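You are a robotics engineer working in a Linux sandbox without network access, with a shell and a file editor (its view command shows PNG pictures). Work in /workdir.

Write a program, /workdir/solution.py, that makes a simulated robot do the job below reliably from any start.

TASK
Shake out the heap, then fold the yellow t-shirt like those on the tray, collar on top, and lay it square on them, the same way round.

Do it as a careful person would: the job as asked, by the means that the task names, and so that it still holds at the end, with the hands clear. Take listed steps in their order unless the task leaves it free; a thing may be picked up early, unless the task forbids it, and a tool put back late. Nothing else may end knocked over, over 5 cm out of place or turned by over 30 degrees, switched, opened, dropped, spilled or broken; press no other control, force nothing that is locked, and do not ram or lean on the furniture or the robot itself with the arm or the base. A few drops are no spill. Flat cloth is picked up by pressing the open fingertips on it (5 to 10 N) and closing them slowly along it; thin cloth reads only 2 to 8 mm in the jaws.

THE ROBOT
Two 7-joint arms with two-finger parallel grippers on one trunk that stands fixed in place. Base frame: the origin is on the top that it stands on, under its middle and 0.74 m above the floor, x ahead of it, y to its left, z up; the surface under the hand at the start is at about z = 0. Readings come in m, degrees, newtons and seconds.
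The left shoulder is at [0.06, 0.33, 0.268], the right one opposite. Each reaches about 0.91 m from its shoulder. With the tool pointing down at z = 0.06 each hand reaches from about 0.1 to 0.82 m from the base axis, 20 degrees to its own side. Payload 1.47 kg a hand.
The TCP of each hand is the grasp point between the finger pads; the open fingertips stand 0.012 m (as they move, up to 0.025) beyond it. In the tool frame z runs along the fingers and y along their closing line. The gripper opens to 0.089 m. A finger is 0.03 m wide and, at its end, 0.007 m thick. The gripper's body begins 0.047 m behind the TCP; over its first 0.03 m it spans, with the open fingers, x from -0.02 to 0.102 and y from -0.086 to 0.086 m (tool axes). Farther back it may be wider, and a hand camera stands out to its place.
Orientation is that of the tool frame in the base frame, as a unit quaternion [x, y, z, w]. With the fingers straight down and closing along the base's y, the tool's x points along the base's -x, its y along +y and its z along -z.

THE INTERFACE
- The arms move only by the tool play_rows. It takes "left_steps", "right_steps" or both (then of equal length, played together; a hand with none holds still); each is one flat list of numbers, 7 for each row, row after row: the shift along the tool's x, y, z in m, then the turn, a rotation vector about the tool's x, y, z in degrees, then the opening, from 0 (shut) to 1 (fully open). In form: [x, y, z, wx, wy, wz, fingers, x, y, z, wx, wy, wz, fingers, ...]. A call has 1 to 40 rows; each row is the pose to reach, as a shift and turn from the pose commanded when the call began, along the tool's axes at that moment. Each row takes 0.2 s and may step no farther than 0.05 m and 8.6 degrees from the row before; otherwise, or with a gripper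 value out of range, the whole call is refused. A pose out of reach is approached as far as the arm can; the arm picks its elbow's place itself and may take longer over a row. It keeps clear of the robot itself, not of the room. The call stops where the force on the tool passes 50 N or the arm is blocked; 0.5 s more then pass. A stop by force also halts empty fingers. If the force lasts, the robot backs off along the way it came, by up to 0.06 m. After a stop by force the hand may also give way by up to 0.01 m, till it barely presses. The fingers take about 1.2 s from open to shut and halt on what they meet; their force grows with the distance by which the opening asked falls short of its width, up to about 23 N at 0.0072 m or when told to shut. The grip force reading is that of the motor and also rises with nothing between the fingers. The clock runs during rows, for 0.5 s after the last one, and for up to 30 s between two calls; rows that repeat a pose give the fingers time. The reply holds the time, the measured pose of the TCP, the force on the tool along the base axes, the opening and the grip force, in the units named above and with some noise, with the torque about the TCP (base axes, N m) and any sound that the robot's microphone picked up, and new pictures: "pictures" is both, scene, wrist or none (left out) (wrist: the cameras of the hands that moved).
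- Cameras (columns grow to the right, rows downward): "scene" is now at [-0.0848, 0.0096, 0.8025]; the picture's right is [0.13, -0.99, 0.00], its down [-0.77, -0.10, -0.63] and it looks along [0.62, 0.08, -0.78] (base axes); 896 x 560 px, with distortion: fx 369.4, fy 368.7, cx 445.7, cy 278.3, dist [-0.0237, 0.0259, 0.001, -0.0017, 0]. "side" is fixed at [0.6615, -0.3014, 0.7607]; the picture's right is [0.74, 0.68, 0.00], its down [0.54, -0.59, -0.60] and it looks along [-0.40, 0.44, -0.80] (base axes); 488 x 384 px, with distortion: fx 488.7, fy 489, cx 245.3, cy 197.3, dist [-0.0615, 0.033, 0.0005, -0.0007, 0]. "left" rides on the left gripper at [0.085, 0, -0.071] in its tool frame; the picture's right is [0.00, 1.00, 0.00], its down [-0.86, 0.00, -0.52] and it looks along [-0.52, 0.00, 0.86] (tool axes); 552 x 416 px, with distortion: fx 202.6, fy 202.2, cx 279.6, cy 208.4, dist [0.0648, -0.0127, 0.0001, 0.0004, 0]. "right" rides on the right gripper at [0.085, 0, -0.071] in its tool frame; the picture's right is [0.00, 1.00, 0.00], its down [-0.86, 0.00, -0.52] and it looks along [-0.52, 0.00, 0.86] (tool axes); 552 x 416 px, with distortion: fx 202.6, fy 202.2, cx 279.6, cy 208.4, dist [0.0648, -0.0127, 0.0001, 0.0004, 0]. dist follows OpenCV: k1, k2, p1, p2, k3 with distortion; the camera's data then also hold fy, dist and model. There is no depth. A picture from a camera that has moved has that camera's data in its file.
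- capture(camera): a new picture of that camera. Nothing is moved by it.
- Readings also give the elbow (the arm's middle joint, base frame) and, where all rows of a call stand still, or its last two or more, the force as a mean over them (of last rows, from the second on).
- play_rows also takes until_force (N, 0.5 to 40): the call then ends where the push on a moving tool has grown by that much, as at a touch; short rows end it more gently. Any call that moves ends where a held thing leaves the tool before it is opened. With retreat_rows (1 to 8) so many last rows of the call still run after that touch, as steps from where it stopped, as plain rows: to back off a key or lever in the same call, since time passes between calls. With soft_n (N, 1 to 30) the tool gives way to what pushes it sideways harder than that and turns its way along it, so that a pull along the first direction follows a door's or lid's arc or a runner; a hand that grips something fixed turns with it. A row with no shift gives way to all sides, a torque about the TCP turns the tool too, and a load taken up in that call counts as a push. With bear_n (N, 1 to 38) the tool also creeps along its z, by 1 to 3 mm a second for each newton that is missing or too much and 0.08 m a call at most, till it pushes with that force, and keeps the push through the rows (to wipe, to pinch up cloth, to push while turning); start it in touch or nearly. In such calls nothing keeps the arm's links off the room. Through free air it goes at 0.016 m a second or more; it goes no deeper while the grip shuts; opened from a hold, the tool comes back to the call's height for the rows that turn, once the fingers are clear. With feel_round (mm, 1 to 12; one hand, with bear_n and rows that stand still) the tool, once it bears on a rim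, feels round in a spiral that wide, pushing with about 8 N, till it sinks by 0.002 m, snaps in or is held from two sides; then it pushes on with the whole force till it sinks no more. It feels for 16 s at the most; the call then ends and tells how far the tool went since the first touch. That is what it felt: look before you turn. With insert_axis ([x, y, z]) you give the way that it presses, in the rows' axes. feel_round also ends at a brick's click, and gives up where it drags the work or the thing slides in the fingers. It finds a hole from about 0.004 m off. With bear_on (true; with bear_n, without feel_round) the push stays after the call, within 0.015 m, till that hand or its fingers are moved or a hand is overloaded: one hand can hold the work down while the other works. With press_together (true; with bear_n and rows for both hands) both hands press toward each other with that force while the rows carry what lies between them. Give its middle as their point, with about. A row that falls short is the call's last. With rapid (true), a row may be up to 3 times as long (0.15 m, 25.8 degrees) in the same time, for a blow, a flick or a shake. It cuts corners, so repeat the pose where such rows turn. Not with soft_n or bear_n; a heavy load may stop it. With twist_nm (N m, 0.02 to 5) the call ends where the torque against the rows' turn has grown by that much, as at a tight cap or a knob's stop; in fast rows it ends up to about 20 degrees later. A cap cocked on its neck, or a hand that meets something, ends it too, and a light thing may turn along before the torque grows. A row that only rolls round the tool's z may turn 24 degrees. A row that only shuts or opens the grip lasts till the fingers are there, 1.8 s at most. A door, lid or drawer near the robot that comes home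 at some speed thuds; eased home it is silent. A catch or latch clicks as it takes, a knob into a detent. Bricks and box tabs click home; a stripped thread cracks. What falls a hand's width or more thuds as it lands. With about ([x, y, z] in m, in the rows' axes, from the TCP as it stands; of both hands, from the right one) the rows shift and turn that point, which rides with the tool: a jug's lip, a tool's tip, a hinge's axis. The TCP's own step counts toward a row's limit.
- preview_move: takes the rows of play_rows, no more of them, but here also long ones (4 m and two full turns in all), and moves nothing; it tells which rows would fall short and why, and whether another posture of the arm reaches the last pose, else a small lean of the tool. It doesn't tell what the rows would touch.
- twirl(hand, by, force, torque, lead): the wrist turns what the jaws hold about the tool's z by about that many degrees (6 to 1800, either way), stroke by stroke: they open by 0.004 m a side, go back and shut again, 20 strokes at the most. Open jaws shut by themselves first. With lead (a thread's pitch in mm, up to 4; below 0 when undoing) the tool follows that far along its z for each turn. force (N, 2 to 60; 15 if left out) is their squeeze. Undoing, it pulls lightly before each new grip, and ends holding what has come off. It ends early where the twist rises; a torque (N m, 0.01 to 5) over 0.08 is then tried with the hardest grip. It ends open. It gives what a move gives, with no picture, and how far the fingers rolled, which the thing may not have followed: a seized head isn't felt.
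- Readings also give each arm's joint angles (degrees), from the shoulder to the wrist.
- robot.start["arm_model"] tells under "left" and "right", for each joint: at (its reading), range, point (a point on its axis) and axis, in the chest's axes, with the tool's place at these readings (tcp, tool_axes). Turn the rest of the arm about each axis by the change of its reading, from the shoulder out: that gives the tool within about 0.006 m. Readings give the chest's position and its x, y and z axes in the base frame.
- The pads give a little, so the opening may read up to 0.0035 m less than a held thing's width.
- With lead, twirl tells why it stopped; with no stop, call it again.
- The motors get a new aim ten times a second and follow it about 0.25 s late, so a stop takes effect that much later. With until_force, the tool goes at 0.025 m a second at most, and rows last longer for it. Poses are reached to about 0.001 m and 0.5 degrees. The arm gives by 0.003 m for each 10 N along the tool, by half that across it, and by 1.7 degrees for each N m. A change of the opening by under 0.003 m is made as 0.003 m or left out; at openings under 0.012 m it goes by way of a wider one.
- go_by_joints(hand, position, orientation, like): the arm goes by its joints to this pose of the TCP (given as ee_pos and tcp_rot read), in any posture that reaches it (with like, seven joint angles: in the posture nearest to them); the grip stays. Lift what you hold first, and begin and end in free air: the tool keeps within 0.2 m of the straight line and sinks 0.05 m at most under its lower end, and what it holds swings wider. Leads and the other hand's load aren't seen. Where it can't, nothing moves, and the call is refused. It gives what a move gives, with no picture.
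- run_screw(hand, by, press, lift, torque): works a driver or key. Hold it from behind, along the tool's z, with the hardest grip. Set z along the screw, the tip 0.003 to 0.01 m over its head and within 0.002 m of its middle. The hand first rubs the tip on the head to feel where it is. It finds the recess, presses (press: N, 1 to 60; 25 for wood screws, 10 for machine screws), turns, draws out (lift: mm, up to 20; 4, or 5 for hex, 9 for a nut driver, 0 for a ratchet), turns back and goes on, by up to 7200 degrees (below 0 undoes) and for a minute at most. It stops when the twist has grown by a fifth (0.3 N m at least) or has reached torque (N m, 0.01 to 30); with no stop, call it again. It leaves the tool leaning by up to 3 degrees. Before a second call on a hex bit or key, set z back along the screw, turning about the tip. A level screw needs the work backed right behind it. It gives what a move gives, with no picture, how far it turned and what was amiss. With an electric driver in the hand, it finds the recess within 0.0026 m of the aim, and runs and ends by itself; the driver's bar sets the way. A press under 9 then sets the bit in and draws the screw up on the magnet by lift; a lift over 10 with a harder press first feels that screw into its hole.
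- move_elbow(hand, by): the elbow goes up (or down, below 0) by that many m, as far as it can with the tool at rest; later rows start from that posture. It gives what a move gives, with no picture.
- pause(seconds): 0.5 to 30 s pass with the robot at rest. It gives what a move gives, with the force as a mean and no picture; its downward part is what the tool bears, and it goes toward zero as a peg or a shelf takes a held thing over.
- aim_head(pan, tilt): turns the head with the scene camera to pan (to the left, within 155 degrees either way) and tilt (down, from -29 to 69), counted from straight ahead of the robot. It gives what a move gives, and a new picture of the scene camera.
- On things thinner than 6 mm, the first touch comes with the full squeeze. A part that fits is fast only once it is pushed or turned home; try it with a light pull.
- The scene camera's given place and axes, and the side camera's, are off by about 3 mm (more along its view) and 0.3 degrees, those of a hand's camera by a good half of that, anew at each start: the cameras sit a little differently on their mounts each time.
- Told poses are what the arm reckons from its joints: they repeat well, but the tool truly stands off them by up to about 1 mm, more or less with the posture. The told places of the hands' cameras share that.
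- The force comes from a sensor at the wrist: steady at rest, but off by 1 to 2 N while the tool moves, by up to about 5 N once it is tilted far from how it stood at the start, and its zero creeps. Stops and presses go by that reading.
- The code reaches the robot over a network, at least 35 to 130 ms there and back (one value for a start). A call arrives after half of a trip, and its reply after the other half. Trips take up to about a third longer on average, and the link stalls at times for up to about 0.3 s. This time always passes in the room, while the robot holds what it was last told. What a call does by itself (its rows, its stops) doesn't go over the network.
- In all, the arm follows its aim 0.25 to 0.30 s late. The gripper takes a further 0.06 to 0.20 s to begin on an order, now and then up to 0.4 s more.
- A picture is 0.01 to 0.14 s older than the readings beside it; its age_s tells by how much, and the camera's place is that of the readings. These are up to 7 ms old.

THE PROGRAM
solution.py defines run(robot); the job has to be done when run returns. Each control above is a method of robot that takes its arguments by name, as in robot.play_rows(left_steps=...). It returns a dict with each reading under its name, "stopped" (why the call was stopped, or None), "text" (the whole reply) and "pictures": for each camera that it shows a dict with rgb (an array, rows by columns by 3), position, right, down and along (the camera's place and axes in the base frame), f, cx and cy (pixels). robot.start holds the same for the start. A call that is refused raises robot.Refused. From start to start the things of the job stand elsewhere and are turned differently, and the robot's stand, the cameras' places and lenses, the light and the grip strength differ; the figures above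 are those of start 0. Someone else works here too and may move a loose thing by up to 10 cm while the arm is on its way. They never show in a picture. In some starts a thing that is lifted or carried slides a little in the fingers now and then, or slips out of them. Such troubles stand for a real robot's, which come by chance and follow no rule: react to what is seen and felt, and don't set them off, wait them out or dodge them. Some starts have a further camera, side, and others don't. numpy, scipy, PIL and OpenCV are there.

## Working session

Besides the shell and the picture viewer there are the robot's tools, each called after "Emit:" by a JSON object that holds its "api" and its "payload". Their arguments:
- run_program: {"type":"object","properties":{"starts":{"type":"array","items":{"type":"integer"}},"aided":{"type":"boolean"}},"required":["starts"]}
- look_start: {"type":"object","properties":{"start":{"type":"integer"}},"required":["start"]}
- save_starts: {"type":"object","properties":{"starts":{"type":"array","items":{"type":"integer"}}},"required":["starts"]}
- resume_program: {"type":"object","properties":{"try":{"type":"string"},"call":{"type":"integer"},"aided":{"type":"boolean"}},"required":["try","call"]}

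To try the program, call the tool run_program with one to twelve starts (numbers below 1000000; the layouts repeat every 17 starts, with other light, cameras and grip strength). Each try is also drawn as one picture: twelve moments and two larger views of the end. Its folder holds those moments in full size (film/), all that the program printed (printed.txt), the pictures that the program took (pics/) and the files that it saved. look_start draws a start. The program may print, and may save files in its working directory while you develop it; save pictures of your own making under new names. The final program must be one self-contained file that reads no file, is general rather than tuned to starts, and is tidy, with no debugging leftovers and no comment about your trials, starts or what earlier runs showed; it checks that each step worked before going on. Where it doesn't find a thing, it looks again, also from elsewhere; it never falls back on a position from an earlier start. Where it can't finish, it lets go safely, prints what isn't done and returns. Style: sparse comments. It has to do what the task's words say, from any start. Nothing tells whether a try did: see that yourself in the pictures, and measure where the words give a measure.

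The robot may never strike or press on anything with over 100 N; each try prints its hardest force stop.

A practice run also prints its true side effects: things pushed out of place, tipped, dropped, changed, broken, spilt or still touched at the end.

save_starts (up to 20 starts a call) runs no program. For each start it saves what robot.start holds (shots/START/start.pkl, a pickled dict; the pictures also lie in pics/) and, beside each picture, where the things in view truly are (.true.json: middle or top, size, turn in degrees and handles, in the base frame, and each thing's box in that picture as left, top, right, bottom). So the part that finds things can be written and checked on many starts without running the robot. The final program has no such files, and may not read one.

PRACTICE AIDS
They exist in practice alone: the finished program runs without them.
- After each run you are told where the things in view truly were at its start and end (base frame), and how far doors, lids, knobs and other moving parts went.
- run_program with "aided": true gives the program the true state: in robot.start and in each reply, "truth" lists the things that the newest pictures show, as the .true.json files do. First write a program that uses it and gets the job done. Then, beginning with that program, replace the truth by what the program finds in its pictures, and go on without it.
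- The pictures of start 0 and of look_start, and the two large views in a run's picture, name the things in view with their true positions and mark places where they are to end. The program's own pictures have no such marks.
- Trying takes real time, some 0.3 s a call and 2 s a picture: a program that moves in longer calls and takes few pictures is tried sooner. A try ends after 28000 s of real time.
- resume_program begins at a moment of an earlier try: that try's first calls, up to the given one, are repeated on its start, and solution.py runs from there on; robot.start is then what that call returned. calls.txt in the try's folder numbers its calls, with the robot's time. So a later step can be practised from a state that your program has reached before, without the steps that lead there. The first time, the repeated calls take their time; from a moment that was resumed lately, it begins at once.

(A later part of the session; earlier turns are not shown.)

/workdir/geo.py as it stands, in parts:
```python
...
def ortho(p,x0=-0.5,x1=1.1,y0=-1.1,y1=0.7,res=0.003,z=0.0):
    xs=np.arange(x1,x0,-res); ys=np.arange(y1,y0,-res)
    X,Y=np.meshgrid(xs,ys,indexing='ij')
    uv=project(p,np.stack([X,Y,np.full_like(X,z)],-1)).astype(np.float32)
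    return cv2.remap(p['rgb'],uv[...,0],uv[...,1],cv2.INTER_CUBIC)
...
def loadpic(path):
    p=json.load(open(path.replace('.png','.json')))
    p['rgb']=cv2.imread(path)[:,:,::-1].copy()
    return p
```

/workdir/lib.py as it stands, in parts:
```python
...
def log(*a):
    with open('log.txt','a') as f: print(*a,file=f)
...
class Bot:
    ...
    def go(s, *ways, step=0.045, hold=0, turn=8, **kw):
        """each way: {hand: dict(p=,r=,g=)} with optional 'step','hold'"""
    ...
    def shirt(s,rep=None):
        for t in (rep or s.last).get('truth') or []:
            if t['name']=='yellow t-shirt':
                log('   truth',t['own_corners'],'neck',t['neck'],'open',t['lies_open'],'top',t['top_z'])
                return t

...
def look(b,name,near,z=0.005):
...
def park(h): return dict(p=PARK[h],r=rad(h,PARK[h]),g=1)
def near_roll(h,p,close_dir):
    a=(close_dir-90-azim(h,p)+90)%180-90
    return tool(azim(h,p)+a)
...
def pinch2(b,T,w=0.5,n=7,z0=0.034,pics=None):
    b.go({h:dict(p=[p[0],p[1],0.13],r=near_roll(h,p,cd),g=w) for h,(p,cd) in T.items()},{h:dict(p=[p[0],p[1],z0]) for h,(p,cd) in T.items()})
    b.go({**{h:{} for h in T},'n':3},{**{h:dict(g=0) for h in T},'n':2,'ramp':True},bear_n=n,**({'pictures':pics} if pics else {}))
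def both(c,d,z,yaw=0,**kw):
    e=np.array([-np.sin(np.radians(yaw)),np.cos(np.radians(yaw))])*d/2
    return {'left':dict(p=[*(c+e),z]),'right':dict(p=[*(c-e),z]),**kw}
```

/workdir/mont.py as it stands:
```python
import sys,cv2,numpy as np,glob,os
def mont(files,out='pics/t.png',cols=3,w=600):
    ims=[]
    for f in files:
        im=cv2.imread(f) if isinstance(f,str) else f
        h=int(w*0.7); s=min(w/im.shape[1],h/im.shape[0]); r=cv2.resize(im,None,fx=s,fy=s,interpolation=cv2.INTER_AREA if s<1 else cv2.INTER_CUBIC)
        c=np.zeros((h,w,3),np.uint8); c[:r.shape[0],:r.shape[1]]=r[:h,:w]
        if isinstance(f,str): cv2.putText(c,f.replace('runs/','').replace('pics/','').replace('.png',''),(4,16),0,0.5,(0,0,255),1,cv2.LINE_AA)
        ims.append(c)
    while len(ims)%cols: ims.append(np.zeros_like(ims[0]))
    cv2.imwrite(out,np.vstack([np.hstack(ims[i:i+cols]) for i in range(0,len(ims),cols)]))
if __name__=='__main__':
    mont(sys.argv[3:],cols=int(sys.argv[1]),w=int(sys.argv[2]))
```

View /workdir/start0/pics/000_scene.png

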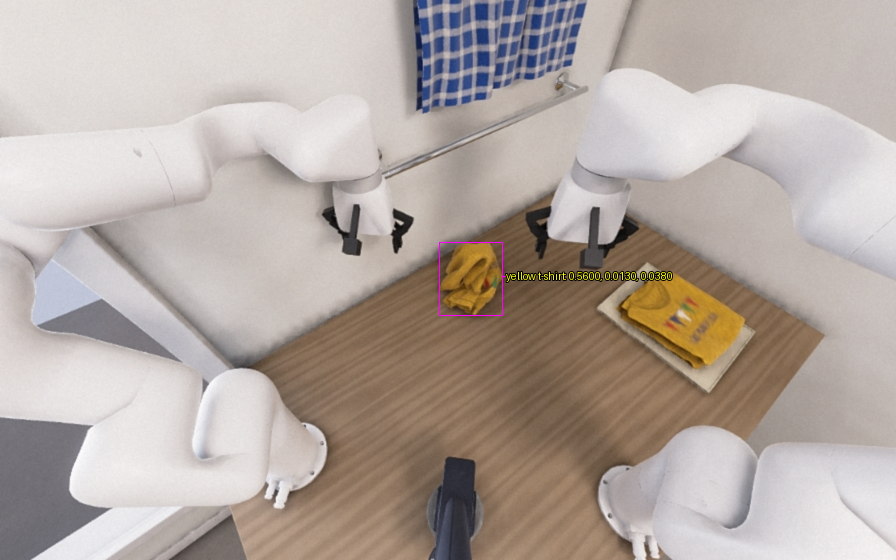

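```bash
cd /workdir; ls runs/004_start103 runs/004_start103/pics runs/005_start103; cat runs/004_start103/calls.txt | cut -c1-200 | tail -15; python3 mont.py 4 450 runs/004_start103/o*.png runs/004_start86/o*.png
```

```text
runs/004_start103:
calls.txt
film
film.png
log.txt
o0.png
o1.png
o2.png
pics
printed.txt
solution.py

runs/004_start103/pics:
000_left.json
000_left.png
000_right.json
000_right.png
000_scene.json
000_scene.png
000_side.json
000_side.png
004_scene.json
004_scene.png
009_scene.json
009_scene.png
014_scene.json
014_scene.png
015_left.json
015_left.png
018_left.json
018_left.png
021_scene.json
021_scene.png
026_scene.json
026_scene.png
027_right.json
027_right.png
029_right.json
029_right.png
032_scene.json
032_scene.png
037_scene.json
037_scene.png

runs/005_start103:
calls.txt
film
film.png
log.txt
o0.png
o1.png
o2.png
pics
printed.txt
solution.py
15 43.4 s play_rows
16 45.8 s play_rows
17 51.0 s play_rows
18 52.8 s play_rows
19 55.2 s play_rows
20 55.2 s capture
21 58.0 s play_rows
22 59.5 s play_rows
23 67.7 s play_rows
24 71.6 s play_rows
25 73.9 s play_rows
26 78.9 s play_rows
27 80.9 s play_rows
28 83.3 s play_rows
29 83.4 s capture
```

View /workdir/pics/t.png

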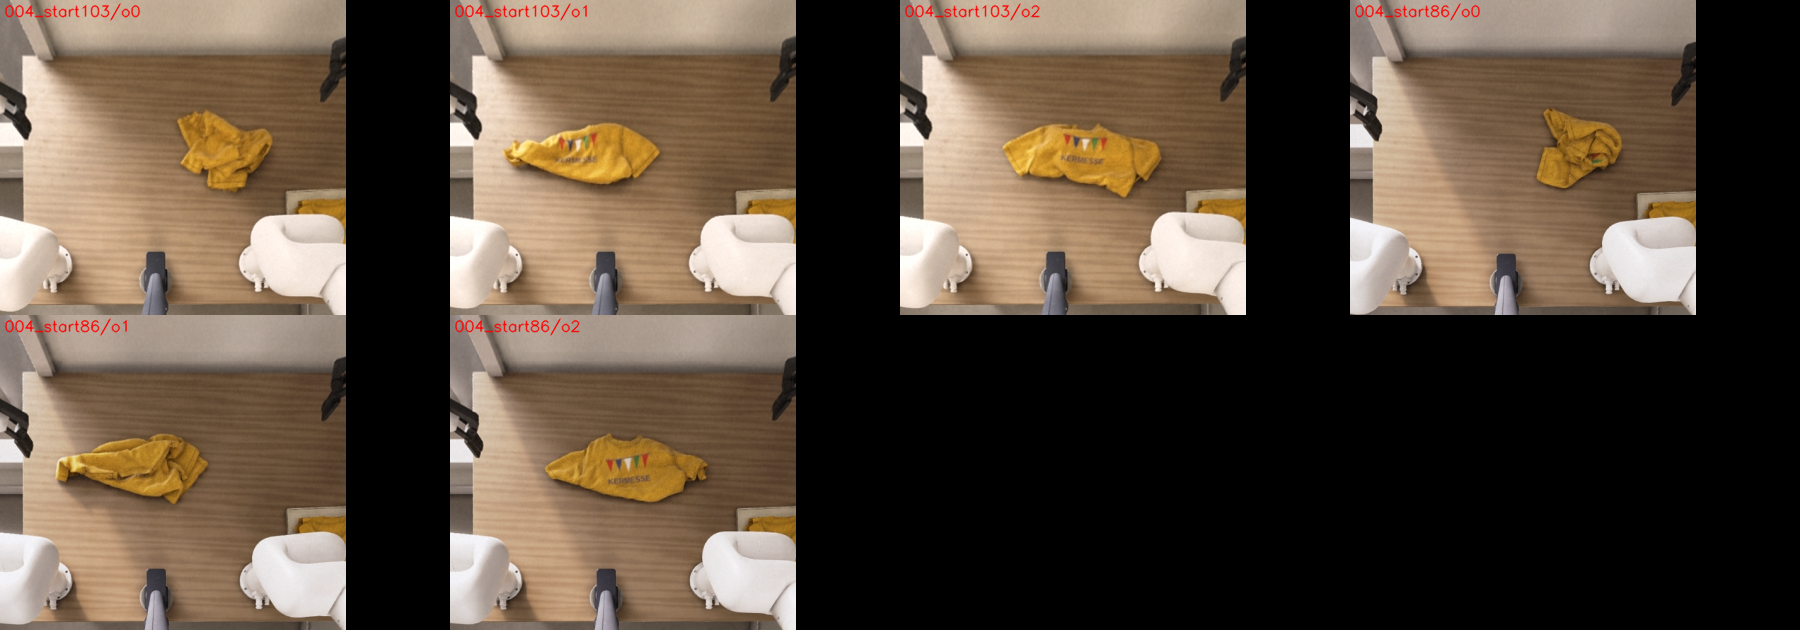

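```bash
cd /workdir; python3 mont.py 6 320 runs/005_start*/o*.png; tail -5 runs/004_start103/log.txt; cat runs/004_start103/solution.py
```

```text
   truth [[0.328, 0.001, 0.346], [0.375, 0.016, 0.651], [0.377, 0.017, 0.653], [0.398, 0.059, 0.182]] neck [0.427, -0.034, 0.439] open 0.09 top 0.68
  right t=78.9 real=608 p=[0.4019, -0.3008, 0.0498] err=0.002/0 F=[-0.5, 0.6, 0.1] w=0.0067 q=[1, -3, 4, 155, 1, 28, -1] 
  right t=80.9 real=619 p=[0.4015, -0.3003, 0.0495] err=0.002/0 F=[-0.4, 0.4, 0.1] w=0.0888 q=[1, -3, 4, 155, 0, 28, 0] 
  right t=83.3 real=622 p=[0.3006, -0.3607, 0.3503] err=0.001/1 F=[-0.7, 0.2, 0.3] w=0.0888 q=[-4, -46, -2, 134, -1, 91, 1] 
   truth [[0.383, -0.041, 0.002], [0.406, -0.315, 0.002], [0.404, -0.322, 0.001], [0.429, 0.155, 0.009]] neck [0.462, -0.11, 0.002] open 0.41 top 0.052
import sys; sys.path.insert(0,'/workdir')
from lib import *
PARK={'left':[0.25,0.28,0.35],'right':[0.3,-0.36,0.35]}
def park(h): return dict(p=PARK[h],r=rad(h,PARK[h]),g=1)
def near_roll(h,p,close_dir):
    a=(close_dir-90-azim(h,p)+90)%180-90
    return tool(azim(h,p)+a)
def pinch(b,h,p,cd,w=0.6,n=7):
    R=near_roll(h,p,cd)
    b.go({h:dict(p=[p[0],p[1],0.15],r=R,g=w)},{h:dict(p=[p[0],p[1],0.035])},pictures='wrist')
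    b.move(h,[p[0],p[1],0.01],until_force=5)
    b.go({h:dict(g=0),'n':4,'ramp':True},bear_n=n,pictures='wrist')
def run(robot):
    b=Bot(robot); t=b.shirt(); k=startno()//17
    c=np.array(t['centre'])
    for h in H: jump(b,h,PARK[h],rad(h,PARK[h]))
    if k==0:
        for g in (1,0.75,0.5,0.35,0.2,0):
            p=[0.35,0.1]
            b.go({'left':dict(p=[*p,0.04],r=rad('left',p),g=g)},hold=3)
            b.move('left',[*p,0.0],until_force=3)
            b.last=robot.pause(seconds=0.5); log('cal',g,b.last['left_ee_pos'],b.last['left_mean force'],b.last['left_gripper_width'])
        b.go({'left':dict(p=[*p,0.1])},{'left':park('left')})
    robot.aim_head(pan=0,tilt=60)
    h='right'
    if k%2==0:
        R=near_roll(h,c,45)
        b.go({h:dict(p=[c[0]-0.02,c[1],0.18],r=R)},{h:dict(p=[c[0]-0.02,c[1],0.085])})
        b.move(h,g=0)
    else:
        q=[[0.495,-0.205],[0.56,-0.17],[0.53,-0.28]][(k//2)%3]
        pinch(b,h,q,135,w=0.8)
    for it in range(3):
        s=1 if h=='right' else -1
        W=np.array([0.4,0.17*s]); E=np.array([0.4,-0.3*s])
        U=np.array([0.36,0.0])
        zt=0.55 if it==0 else 0.72
        tl=0 if it==0 else 55
        b.go({h:dict(p=b.pos[h]+[0,0,0.2])},{h:dict(p=[*U,zt-0.05],r=rad(h,U,tl))})
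        w=[]
        for i in range(3):
            w+=[{h:dict(p=[*U,zt-0.17]),'step':0.14},{h:dict(p=[*U,zt-0.05]),'step':0.14}]
        b.go(*w,rapid=True,hold=2,pictures='scene'); b.shirt()
        L=0.38 if it==0 else 0.6
        b.go({h:dict(p=[*W,L+0.02],r=rad(h,W,0 if it==0 else 55))},{h:dict(p=[*(W*0.6+E*0.4),L*0.45],r=rad(h,W*0.6+E*0.4,0 if it==0 else 20))},{h:dict(p=[*E,0.05],r=rad(h,E))})
        b.move(h,g=1)
        b.go({h:dict(p=[*E,0.2])},{h:park(h)})
        P=look(b,f'o{it}',np.array([0.4,0]))
        if it==2: break
        d=np.array([0,s]); tip=P[P@d>(P@d).max()-0.012].mean(0); log('tip',tip)
        h='left' if h=='right' else 'right'
        pinch(b,h,tip-0.02*d,[0,90][(k//6)%2],w=0.7)
```

View /workdir/pics/t.png

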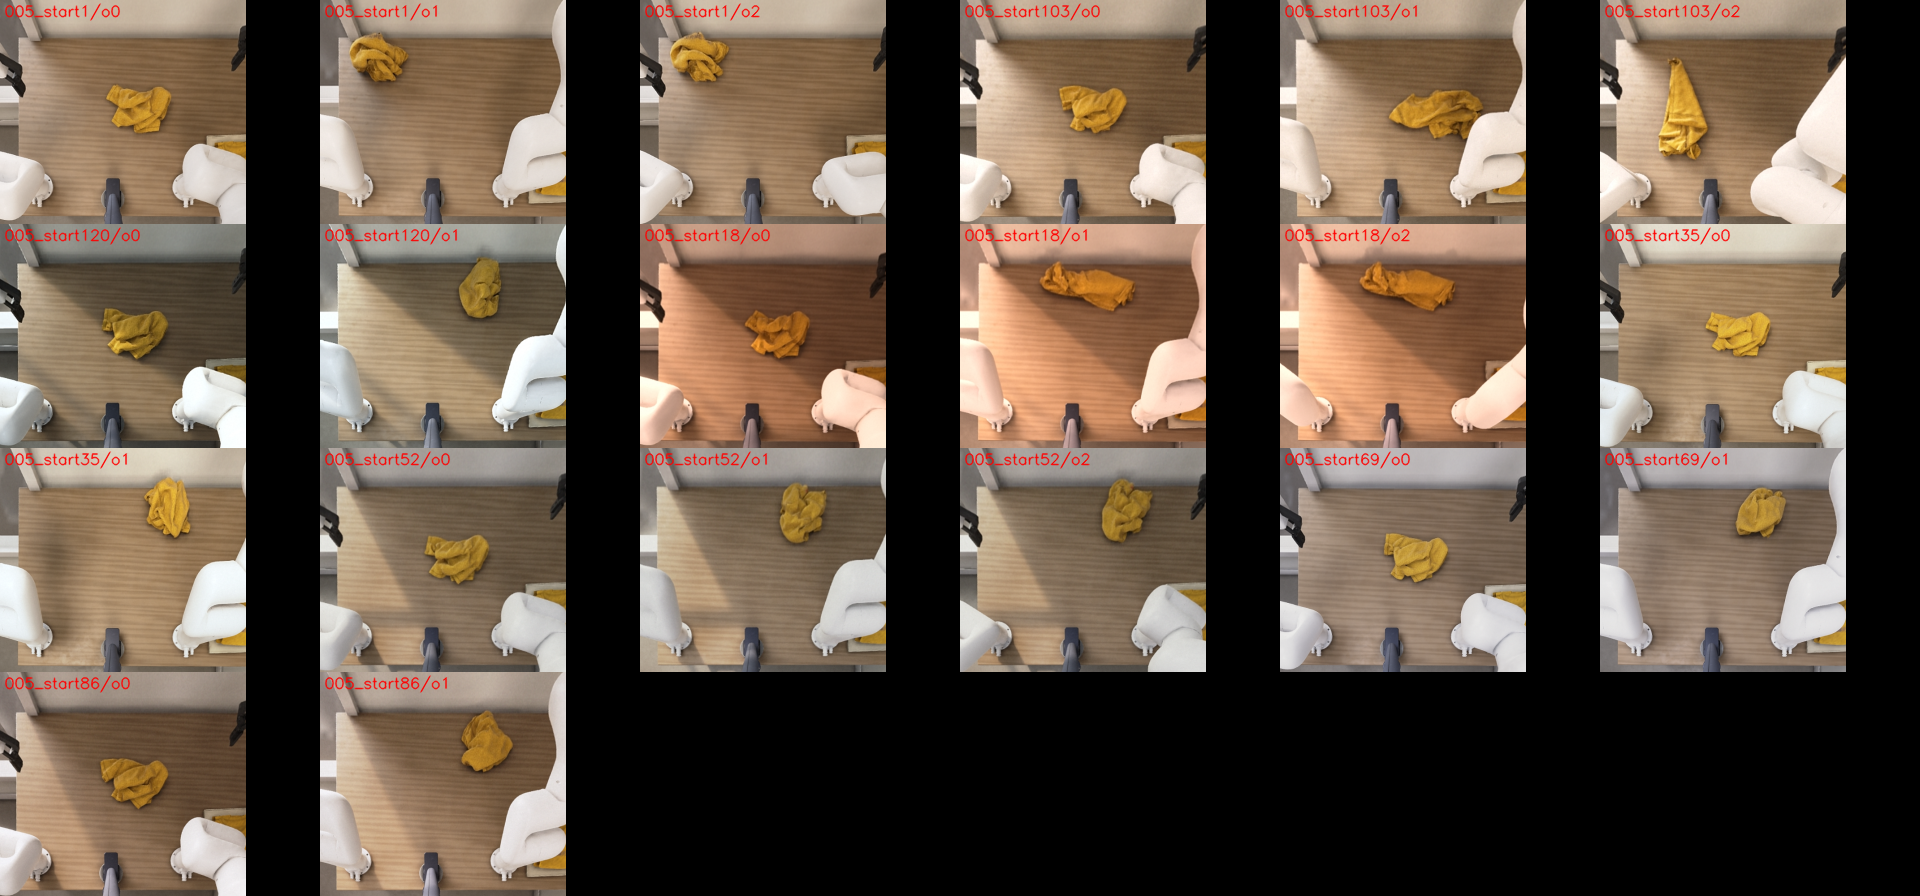

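```bash
cd /workdir; cat > solution.py <<'EOF'
import sys; sys.path.insert(0,'/workdir')
from lib import *
def run(robot):
    b=Bot(robot)
    P=look(b,'o0',np.array([0.4,0]))
    T={}
    for h,y in zip(H,(0.02,-0.2)):
        Q=P[abs(P[:,1]-y)<0.005]; T[h]=(np.array([Q[:,0].max()-0.02,y]),0)
    log(T)
    pinch2(b,T,w=0.5,pics='both')
    d=np.linalg.norm(b.pos['left']-b.pos['right'])
    U=np.array([0.4,-0.03])
    b.go({h:dict(p=b.pos[h]+[0,0,0.15]) for h in H},both(U,d,0.54),pictures='scene'); b.shirt()
    robot.capture(camera='side')
    w=[]
    for i in range(3): w+=[both(U,d,0.41,step=0.14),both(U,d,0.54,step=0.14)]
    b.go(*w,rapid=True,hold=3,pictures='scene'); b.shirt()
    robot.capture(camera='side')
    b.go(both(np.array([0.6,-0.03]),d,0.5),both(np.array([0.6,-0.03]),d,0.42),both(np.array([0.4,-0.03]),d,0.25),both(np.array([0.25,-0.03]),d,0.05),step=0.04,pictures='scene')
    b.go({h:dict(g=0.6) for h in H})
    b.go({h:dict(p=b.pos[h]+[0,0,0.1]) for h in H},{h:park(h) for h in H})
    P=look(b,'o1',np.array([0.4,0]))
    robot.capture(camera='side')
EOF
```

```text
(no output)
```

Emit:
{"api": "resume_program", "payload": {"try": "004_start103", "call": 29, "aided": true}}

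```text
start 103: the program ran to its end; ended at 104 s after 12 calls; force stops 0; side effects: none; picture: runs/009_start103/film.png
truly, at the start (base frame, m): yellow t-shirt middle [0.571, -0.273, 0.038], its own corners (two of the hem, then the upper outer ends) [[0.651, -0.302, 0.002], [0.561, -0.299, 0.002], [0.576, -0.172, 0.001], [0.611, -0.359, 0.001]], the middle of its top edge [0.497, -0.195, 0.001], 17% lying open; tea towel middle [0.684, -0.399, 0.635], its own corners [[0.69, -0.611, 0.483], [0.699, -0.195, 0.475], [0.674, -0.193, 0.481], [0.667, -0.595, 0.47]], 6% lying open
truly, at the end (base frame, m): yellow t-shirt middle [0.51, -0.124, 0.036], its own corners (two of the hem, then the upper outer ends) [[0.455, -0.144, 0.005], [0.493, -0.238, 0.004], [0.547, -0.175, 0.079], [0.455, -0.013, 0.009]], the middle of its top edge [0.56, -0.111, 0.018], 18% lying open; tea towel middle [0.684, -0.399, 0.635], its own corners [[0.69, -0.611, 0.483], [0.699, -0.195, 0.475], [0.674, -0.193, 0.481], [0.667, -0.595, 0.47]], 6% lying open
```

```bash
cd /workdir; ls -t runs | head -3; cat runs/$(ls -t runs | head -1)/log.txt
```

```text
009_start103
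005_start103
005_start52
   truth [[0.383, -0.041, 0.002], [0.406, -0.315, 0.002], [0.404, -0.322, 0.001], [0.429, 0.155, 0.009]] neck [0.462, -0.11, 0.002] open 0.41 top 0.052
{'left': (array([0.472, 0.02 ]), 0), 'right': (array([ 0.45, -0.2 ]), 0)}
  left t=88.1 real=9 p=[0.4725, 0.0198, 0.0343] err=0.001/0 F=[-0.2, -0.4, 0.1] w=0.0439 q=[26, 26, 11, 118, -9, 37, -47] 
  right t=88.1 real=9 p=[0.4498, -0.2016, 0.0332] err=0.002/0 F=[-0.5, 0.9, 1.0] w=0.0449 q=[22, 11, -4, 141, 1, 28, -72] 
  left t=91.7 real=28 p=[0.4732, 0.0186, 0.0289] err=0.006/0 F=[-1.4, 0.5, 7.3] w=0.0041 q=[26, 27, 11, 118, -9, 36, -47] 
  right t=91.7 real=28 p=[0.4523, -0.2018, 0.0306] err=0.004/0 F=[-0.9, 0.3, 7.4] w=0.0036 q=[22, 11, -4, 141, 1, 28, -72] 
  left t=95.1 real=46 p=[0.3982, 0.0816, 0.5364] err=0.004/0 F=[-0.1, -0.4, -0.3] w=0.0041 q=[23, 5, 15, 58, -1, 118, -53] 
  right t=95.1 real=46 p=[0.3998, -0.1415, 0.5359] err=0.004/0 F=[-0.7, 0.4, -0.1] w=0.0036 q=[25, -2, 4, 66, 0, 116, -60] 
   truth [[0.368, 0.099, 0.114], [0.365, -0.171, 0.127], [0.431, -0.192, 0.403], [0.432, 0.127, 0.414]] neck [0.43, -0.025, 0.474] open 0.12 top 0.534
  left t=99.8 real=66 p=[0.4009, 0.0799, 0.5401] err=0.001/0 F=[0.1, -0.4, -0.2] w=0.0041 q=[22, 7, 17, 55, -2, 119, -52] 
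  right t=99.8 real=66 p=[0.4, -0.1398, 0.5408] err=0.001/0 F=[-0.9, 0.2, -0.3] w=0.0036 q=[24, -1, 5, 64, 0, 118, -60] 
   truth [[0.384, 0.102, 0.116], [0.361, -0.173, 0.133], [0.426, -0.18, 0.404], [0.436, 0.125, 0.419]] neck [0.427, -0.026, 0.474] open 0.12 top 0.538
  left t=101.3 real=74 p=[0.4806, 0.0808, 0.5229] err=0.526/0 F=[-0.3, 0.0, 0.0] w=0.0041 q=[27, 29, 12, 23, -7, 128, -57] 
  right t=101.3 real=74 p=[0.5001, -0.1398, 0.5207] err=0.533/0 F=[-0.4, 0.2, -0.5] w=0.0036 q=[22, 20, 4, 38, -2, 122, -66] 
  left t=103.1 real=90 p=[0.4806, 0.0809, 0.5232] err=0.000/0 F=[-0.3, -0.3, 0.2] w=0.0535 q=[27, 29, 12, 23, -7, 128, -57] 
  right t=103.1 real=90 p=[0.5001, -0.1402, 0.5208] err=0.000/0 F=[-0.6, 0.1, 0.0] w=0.0528 q=[22, 21, 4, 38, -2, 122, -66] 
  left t=104.0 real=95 p=[0.4798, 0.0809, 0.5236] err=0.350/75 F=[-0.1, -0.4, 0.0] w=0.0535 q=[27, 29, 12, 23, -7, 128, -57] 
  right t=104.0 real=95 p=[0.4996, -0.1404, 0.5289] err=0.347/97 F=[-1.2, -0.1, 0.1] w=0.0528 q=[22, 28, 3, 24, -2, 128, -66] 
   truth [[0.455, -0.144, 0.004], [0.493, -0.239, 0.004], [0.545, -0.176, 0.079], [0.455, -0.013, 0.009]] neck [0.56, -0.111, 0.018] open 0.18 top 0.106
```

```bash
cd /workdir; ls runs/009_start103/pics; python3 mont.py 3 600 runs/009_start103/pics/0*[1-9]_s*.png runs/009_start103/pics/*left.png | head
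```

```text
042_scene.json
042_scene.png
043_scene.json
043_scene.png
045_left.json
045_left.png
045_right.json
045_right.png
045_scene.json
045_scene.png
046_scene.json
046_scene.png
047_side.json
047_side.png
048_scene.json
048_scene.png
049_side.json
049_side.png
050_scene.json
050_scene.png
053_scene.json
053_scene.png
054_side.json
054_side.png
```

View /workdir/pics/t.png

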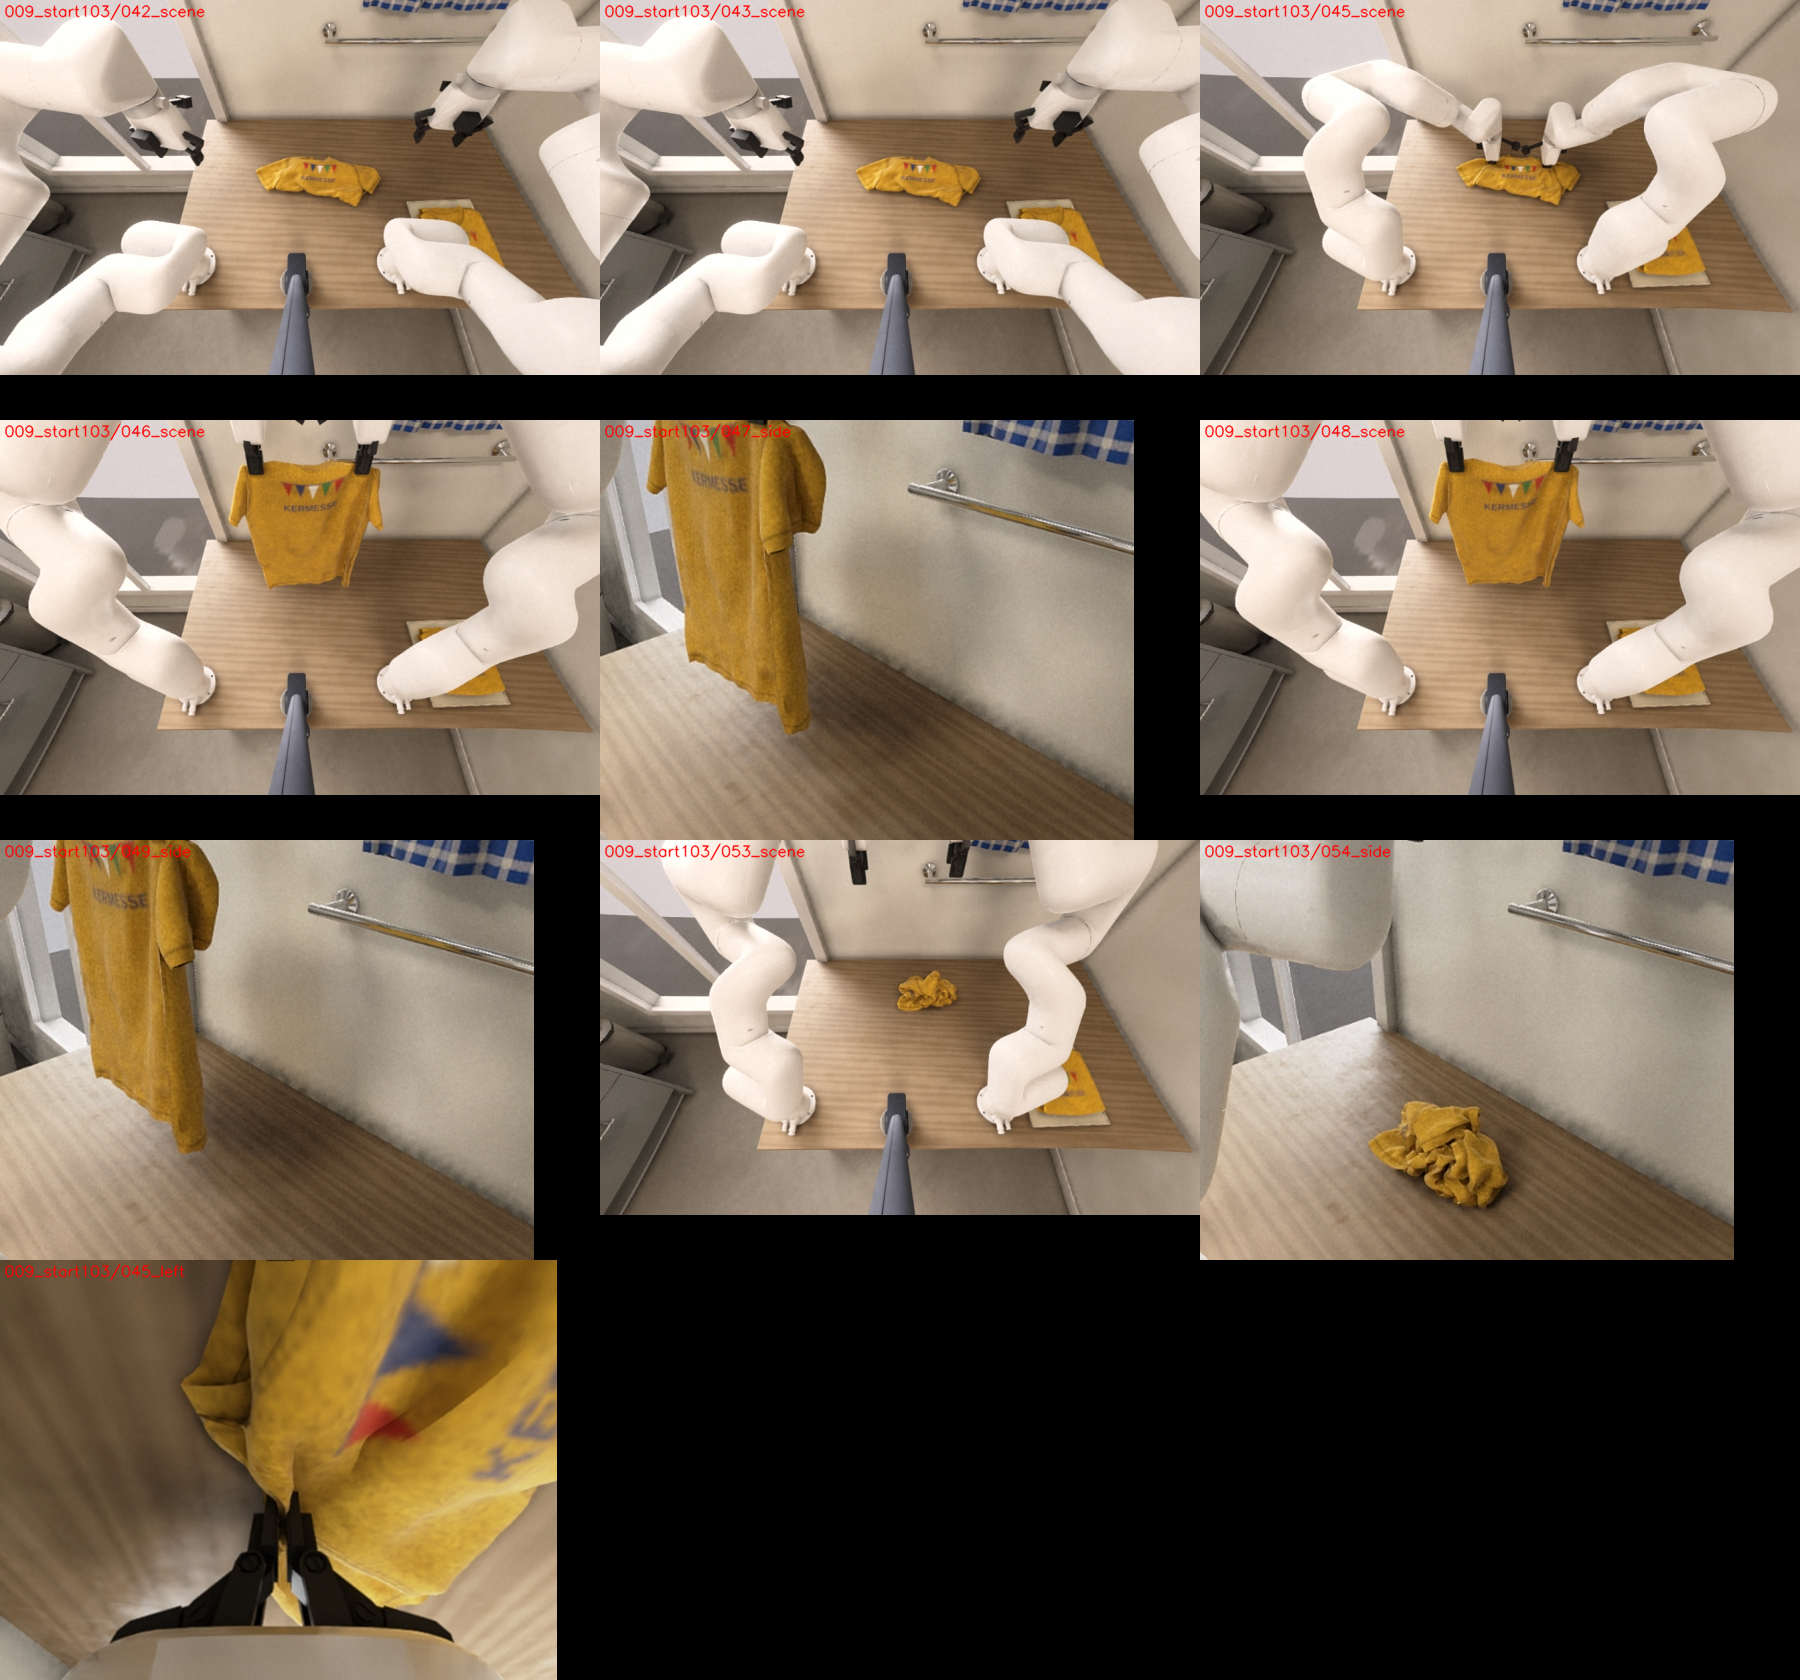

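```bash
cd /workdir; cat > solution.py <<'EOF'
import sys; sys.path.insert(0,'/workdir')
from lib import *
def run(robot):
    b=Bot(robot)
    P=look(b,'o0',np.array([0.4,0]))
    T={}
    for h,y in zip(H,(0.025,-0.215)):
        Q=P[abs(P[:,1]-y)<0.005]; T[h]=(np.array([Q[:,0].max()-0.015,y]),0)
    log(T)
    pinch2(b,T,w=0.4)
    d=np.linalg.norm(b.pos['left']-b.pos['right'])
    U=np.array([0.42,0])
    b.go({h:dict(p=b.pos[h]+[0,0,0.15]) for h in H},both(U,d,0.5),hold=3); b.shirt()
    b.go(both(np.array([0.55,0]),d,0.45),both(np.array([0.55,0]),d,0.44,hold=3),both(np.array([0.5,0]),d,0.39),both(np.array([0.33,0]),d,0.2),both(np.array([0.17,0]),d,0.04),step=0.035,pictures='scene')
    b.go({h:dict(g=0.6) for h in H})
    b.go({h:dict(p=b.pos[h]+[0,0,0.1]) for h in H},{h:park(h) for h in H})
    P=look(b,'o1',np.array([0.4,0]))
    robot.capture(camera='side')
EOF
```

```text
(no output)
```

Emit:
{"api": "resume_program", "payload": {"try": "004_start103", "call": 29, "aided": true}}

```text
start 103: the program ran to its end; ended at 110 s after 9 calls; force stops 0; side effects: none; picture: runs/010_start103/film.png
truly, at the start (base frame, m): yellow t-shirt middle [0.571, -0.273, 0.038], its own corners (two of the hem, then the upper outer ends) [[0.651, -0.302, 0.002], [0.561, -0.299, 0.002], [0.576, -0.172, 0.001], [0.611, -0.359, 0.001]], the middle of its top edge [0.497, -0.195, 0.001], 17% lying open; tea towel middle [0.684, -0.399, 0.635], its own corners [[0.69, -0.611, 0.483], [0.699, -0.195, 0.475], [0.674, -0.193, 0.481], [0.667, -0.595, 0.47]], 6% lying open
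truly, at the end (base frame, m): yellow t-shirt middle [0.318, -0.008, 0.009], its own corners (two of the hem, then the upper outer ends) [[0.552, 0.108, 0.002], [0.488, -0.146, 0.002], [0.281, -0.154, 0.018], [0.224, 0.16, 0.008]], the middle of its top edge [0.231, 0.003, 0.019], 65% lying open; folded yellow t-shirt middle [0.137, -0.548, 0.039], turned -87.0 degrees; folded yellow t-shirt middle [0.147, -0.541, 0.018], turned -89.0 degrees; cream parts tray middle [0.142, -0.545, 0.006], turned -88.0 degrees
```

```bash
cd /workdir; R=runs/$(ls -t runs | head -1); echo $R; cat $R/log.txt; ls $R/pics; python3 mont.py 3 500 $(ls $R/pics/*scene.png | tail -2 | head -1) $R/o1.png $(ls $R/pics/*side.png | tail -1)
```

```text
runs/010_start103
   truth [[0.383, -0.041, 0.002], [0.406, -0.315, 0.002], [0.404, -0.322, 0.001], [0.429, 0.155, 0.009]] neck [0.462, -0.11, 0.002] open 0.41 top 0.052
{'left': (array([0.483, 0.025]), 0), 'right': (array([ 0.449, -0.215]), 0)}
  left t=87.3 real=5 p=[0.4833, 0.024, 0.0344] err=0.001/0 F=[-0.3, 0.0, 0.0] w=0.036 q=[26, 27, 11, 116, -8, 37, -48] 
  right t=87.3 real=5 p=[0.4489, -0.2163, 0.0335] err=0.001/0 F=[-0.4, 0.4, 0.7] w=0.0355 q=[22, 10, -6, 142, 2, 28, -75] 
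  left t=94.5 real=48 p=[0.485, 0.0234, 0.0273] err=0.007/1 F=[-0.3, 0.4, 6.3] w=0.0053 q=[26, 28, 10, 116, -9, 36, -48] 
  right t=94.5 real=48 p=[0.4499, -0.2163, 0.0302] err=0.003/0 F=[-1.3, 0.0, 6.8] w=0.0043 q=[22, 11, -6, 142, 2, 28, -74] 
  left t=98.1 real=66 p=[0.42, 0.1215, 0.4963] err=0.004/0 F=[-0.1, -0.3, -0.1] w=0.0031 q=[19, -3, 11, 74, 0, 108, -61] 
  right t=98.1 real=66 p=[0.4177, -0.1229, 0.4962] err=0.005/0 F=[-0.5, 0.2, -0.7] w=0.0036 q=[26, -3, 4, 75, 0, 109, -60] 
   truth [[0.42, 0.11, 0.055], [0.383, -0.15, 0.085], [0.465, -0.177, 0.377], [0.434, 0.193, 0.389]] neck [0.454, 0.001, 0.424] open 0.14 top 0.487
  left t=104.2 real=94 p=[0.1711, 0.1193, 0.0392] err=0.002/0 F=[0.0, -0.2, 0.2] w=0.0031 q=[40, -23, 30, 174, 25, 28, -44] 
  right t=104.2 real=94 p=[0.1701, -0.1197, 0.0404] err=0.001/0 F=[-0.7, 0.0, 0.0] w=0.0036 q=[47, -23, 22, 175, 18, 28, -39] 
  left t=105.8 real=101 p=[0.1709, 0.1193, 0.0402] err=0.001/0 F=[0.0, -0.3, 0.1] w=0.0533 q=[40, -24, 30, 174, 25, 28, -44] 
  right t=105.8 real=101 p=[0.17, -0.1196, 0.041] err=0.001/0 F=[-1.0, 0.4, 0.3] w=0.0533 q=[47, -23, 22, 175, 18, 28, -39] 
  left t=109.6 real=109 p=[0.2492, 0.2795, 0.3495] err=0.001/0 F=[-0.1, -0.3, -0.1] w=0.0888 q=[5, -56, 5, 138, 4, 97, -7] 
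  right t=109.6 real=109 p=[0.301, -0.3597, 0.3496] err=0.001/0 F=[-1.0, 0.5, 0.3] w=0.0888 q=[-2, -46, -3, 134, -2, 92, 3] 
   truth [[0.552, 0.108, 0.002], [0.488, -0.146, 0.002], [0.281, -0.154, 0.018], [0.224, 0.16, 0.008]] neck [0.231, 0.003, 0.019] open 0.65 top 0.042
043_scene.json
043_scene.png
044_scene.json
044_scene.png
049_scene.json
049_scene.png
052_scene.json
052_scene.png
053_side.json
053_side.png
```

View /workdir/pics/t.png

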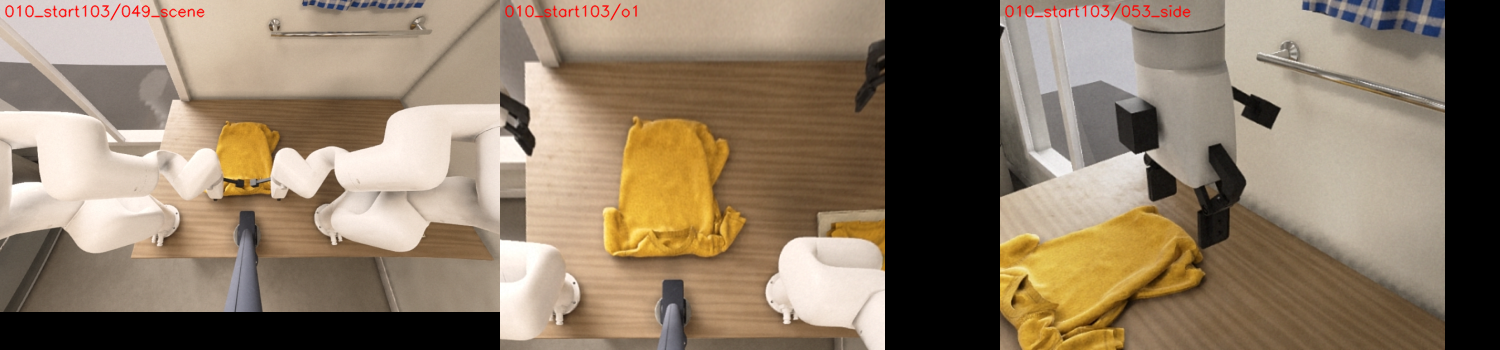

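```bash
cd /workdir; python3 - <<'EOF'
from geo import *
p=loadpic('runs/010_start103/pics/052_scene.png')
o=ortho(p,0.1,0.65,-0.3,0.3,0.001,0.005)[:,:,::-1]
s=cv2.imread('runs/010_start103/pics/053_side.png'); s=cv2.resize(s,None,fx=o.shape[0]/s.shape[0],fy=o.shape[0]/s.shape[0])
cv2.imwrite('pics/t.png',np.hstack([o,s]))
EOF
```

```text
(no output)
```

View /workdir/pics/t.png

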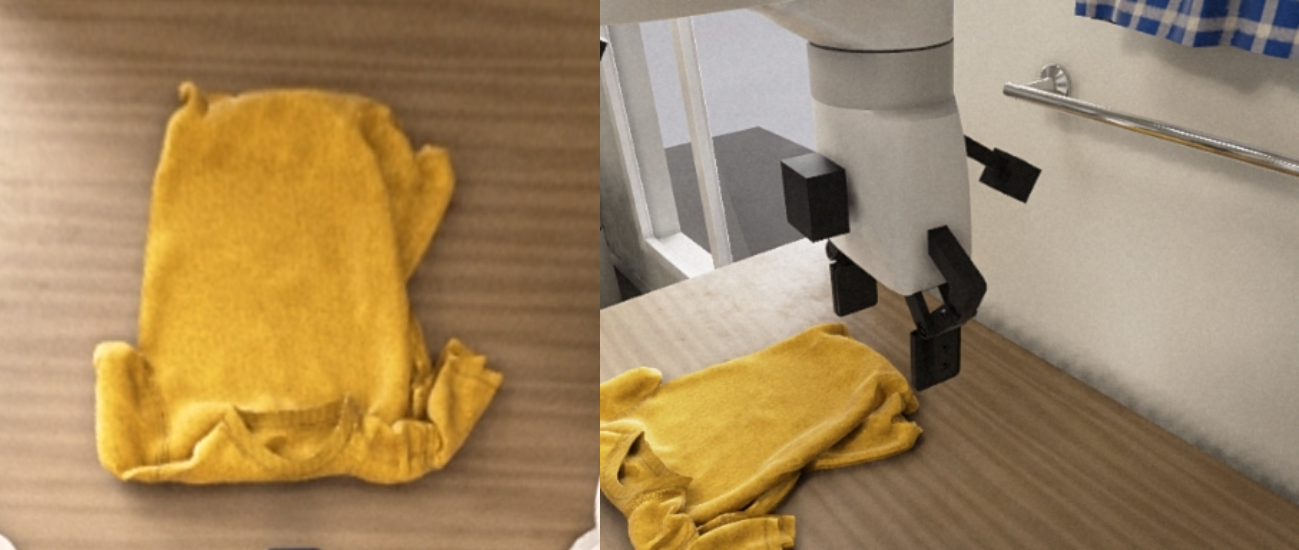

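```bash
cd /workdir; tail -4 runs/010_start103/calls.txt; cat > solution.py <<'EOF'
import sys; sys.path.insert(0,'/workdir')
from lib import *
def tl(b,R0,c,d,z,tilt,**kw):
    w=both(np.array(c,float),d,z,**kw)
    for h in H: w[h]['r']=Rot.from_euler('y',-tilt,degrees=True)*R0[h]
    return w
def run(robot):
    b=Bot(robot)
    T={'left':(np.array([0.545,0.108]),0),'right':(np.array([0.488,-0.137]),0)}
    pinch2(b,T,w=0.35,z0=0.03,pics='wrist')
    R0={h:near_roll(h,T[h][0],0) for h in H}
    d=0.26
    b.go({h:dict(p=b.pos[h]+[-0.03,0,0.15]) for h in H},tl(b,R0,[0.4,0],d,0.56,15))
    b.go(tl(b,R0,[0.4,0],0.40,0.56,15),until_force=3)
    d=np.linalg.norm(b.pos['left']-b.pos['right'])-0.005; log('d',d)
    w=[]
    for i in range(2): w+=[tl(b,R0,[0.44,0],d,0.56,15,step=0.14),tl(b,R0,[0.34,0],d,0.56,15,step=0.14)]
    w+=[tl(b,R0,[0.4,0],d,0.56,15,step=0.14)]
    b.go(*w,rapid=True,hold=6,pictures='scene'); b.shirt()
    robot.capture(camera='side')
    b.go(tl(b,R0,[0.25,0],d,0.52,10),hold=3)
    b.go(tl(b,R0,[0.53,0],d,0.50,25,step=0.145),tl(b,R0,[0.50,0],d,0.38,25,step=0.145),tl(b,R0,[0.42,0],d,0.26,20,step=0.145),tl(b,R0,[0.32,0],d,0.16,10,step=0.145),tl(b,R0,[0.26,0],d,0.1,0,step=0.145),rapid=True,turn=20,pictures='scene'); b.shirt()
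    b.go(tl(b,R0,[0.17,0],d,0.03,-15))
    b.go({h:dict(g=0.5) for h in H})
    b.go({h:dict(p=b.pos[h]+[0,0,0.1]) for h in H},{h:park(h) for h in H})
    P=look(b,'o1',np.array([0.4,0]))
    robot.capture(camera='side')
EOF
```

```text
35 105.8 s play_rows
36 109.6 s play_rows
37 109.6 s capture
38 109.7 s capture
```

Emit:
{"api": "resume_program", "payload": {"try": "010_start103", "call": 38, "aided": true}}

```text
start 103: the program ran to its end; ended at 140 s after 13 calls; force stops 0; side effects: none; picture: runs/011_start103/film.png
truly, at the start (base frame, m): yellow t-shirt middle [0.571, -0.273, 0.038], its own corners (two of the hem, then the upper outer ends) [[0.651, -0.302, 0.002], [0.561, -0.299, 0.002], [0.576, -0.172, 0.001], [0.611, -0.359, 0.001]], the middle of its top edge [0.497, -0.195, 0.001], 17% lying open; tea towel middle [0.684, -0.399, 0.635], its own corners [[0.69, -0.611, 0.483], [0.699, -0.195, 0.475], [0.674, -0.193, 0.481], [0.667, -0.595, 0.47]], 6% lying open
truly, at the end (base frame, m): yellow t-shirt middle [0.354, -0.02, 0.007], its own corners (two of the hem, then the upper outer ends) [[0.147, 0.141, 0.021], [0.167, -0.171, 0.01], [0.496, -0.243, 0.012], [0.433, 0.136, 0.006]], the middle of its top edge [0.333, -0.034, 0.002], 67% lying open; folded yellow t-shirt middle [0.137, -0.548, 0.039], turned -87.0 degrees; folded yellow t-shirt middle [0.147, -0.541, 0.018], turned -89.0 degrees; cream parts tray middle [0.142, -0.545, 0.006], turned -88.0 degrees
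```

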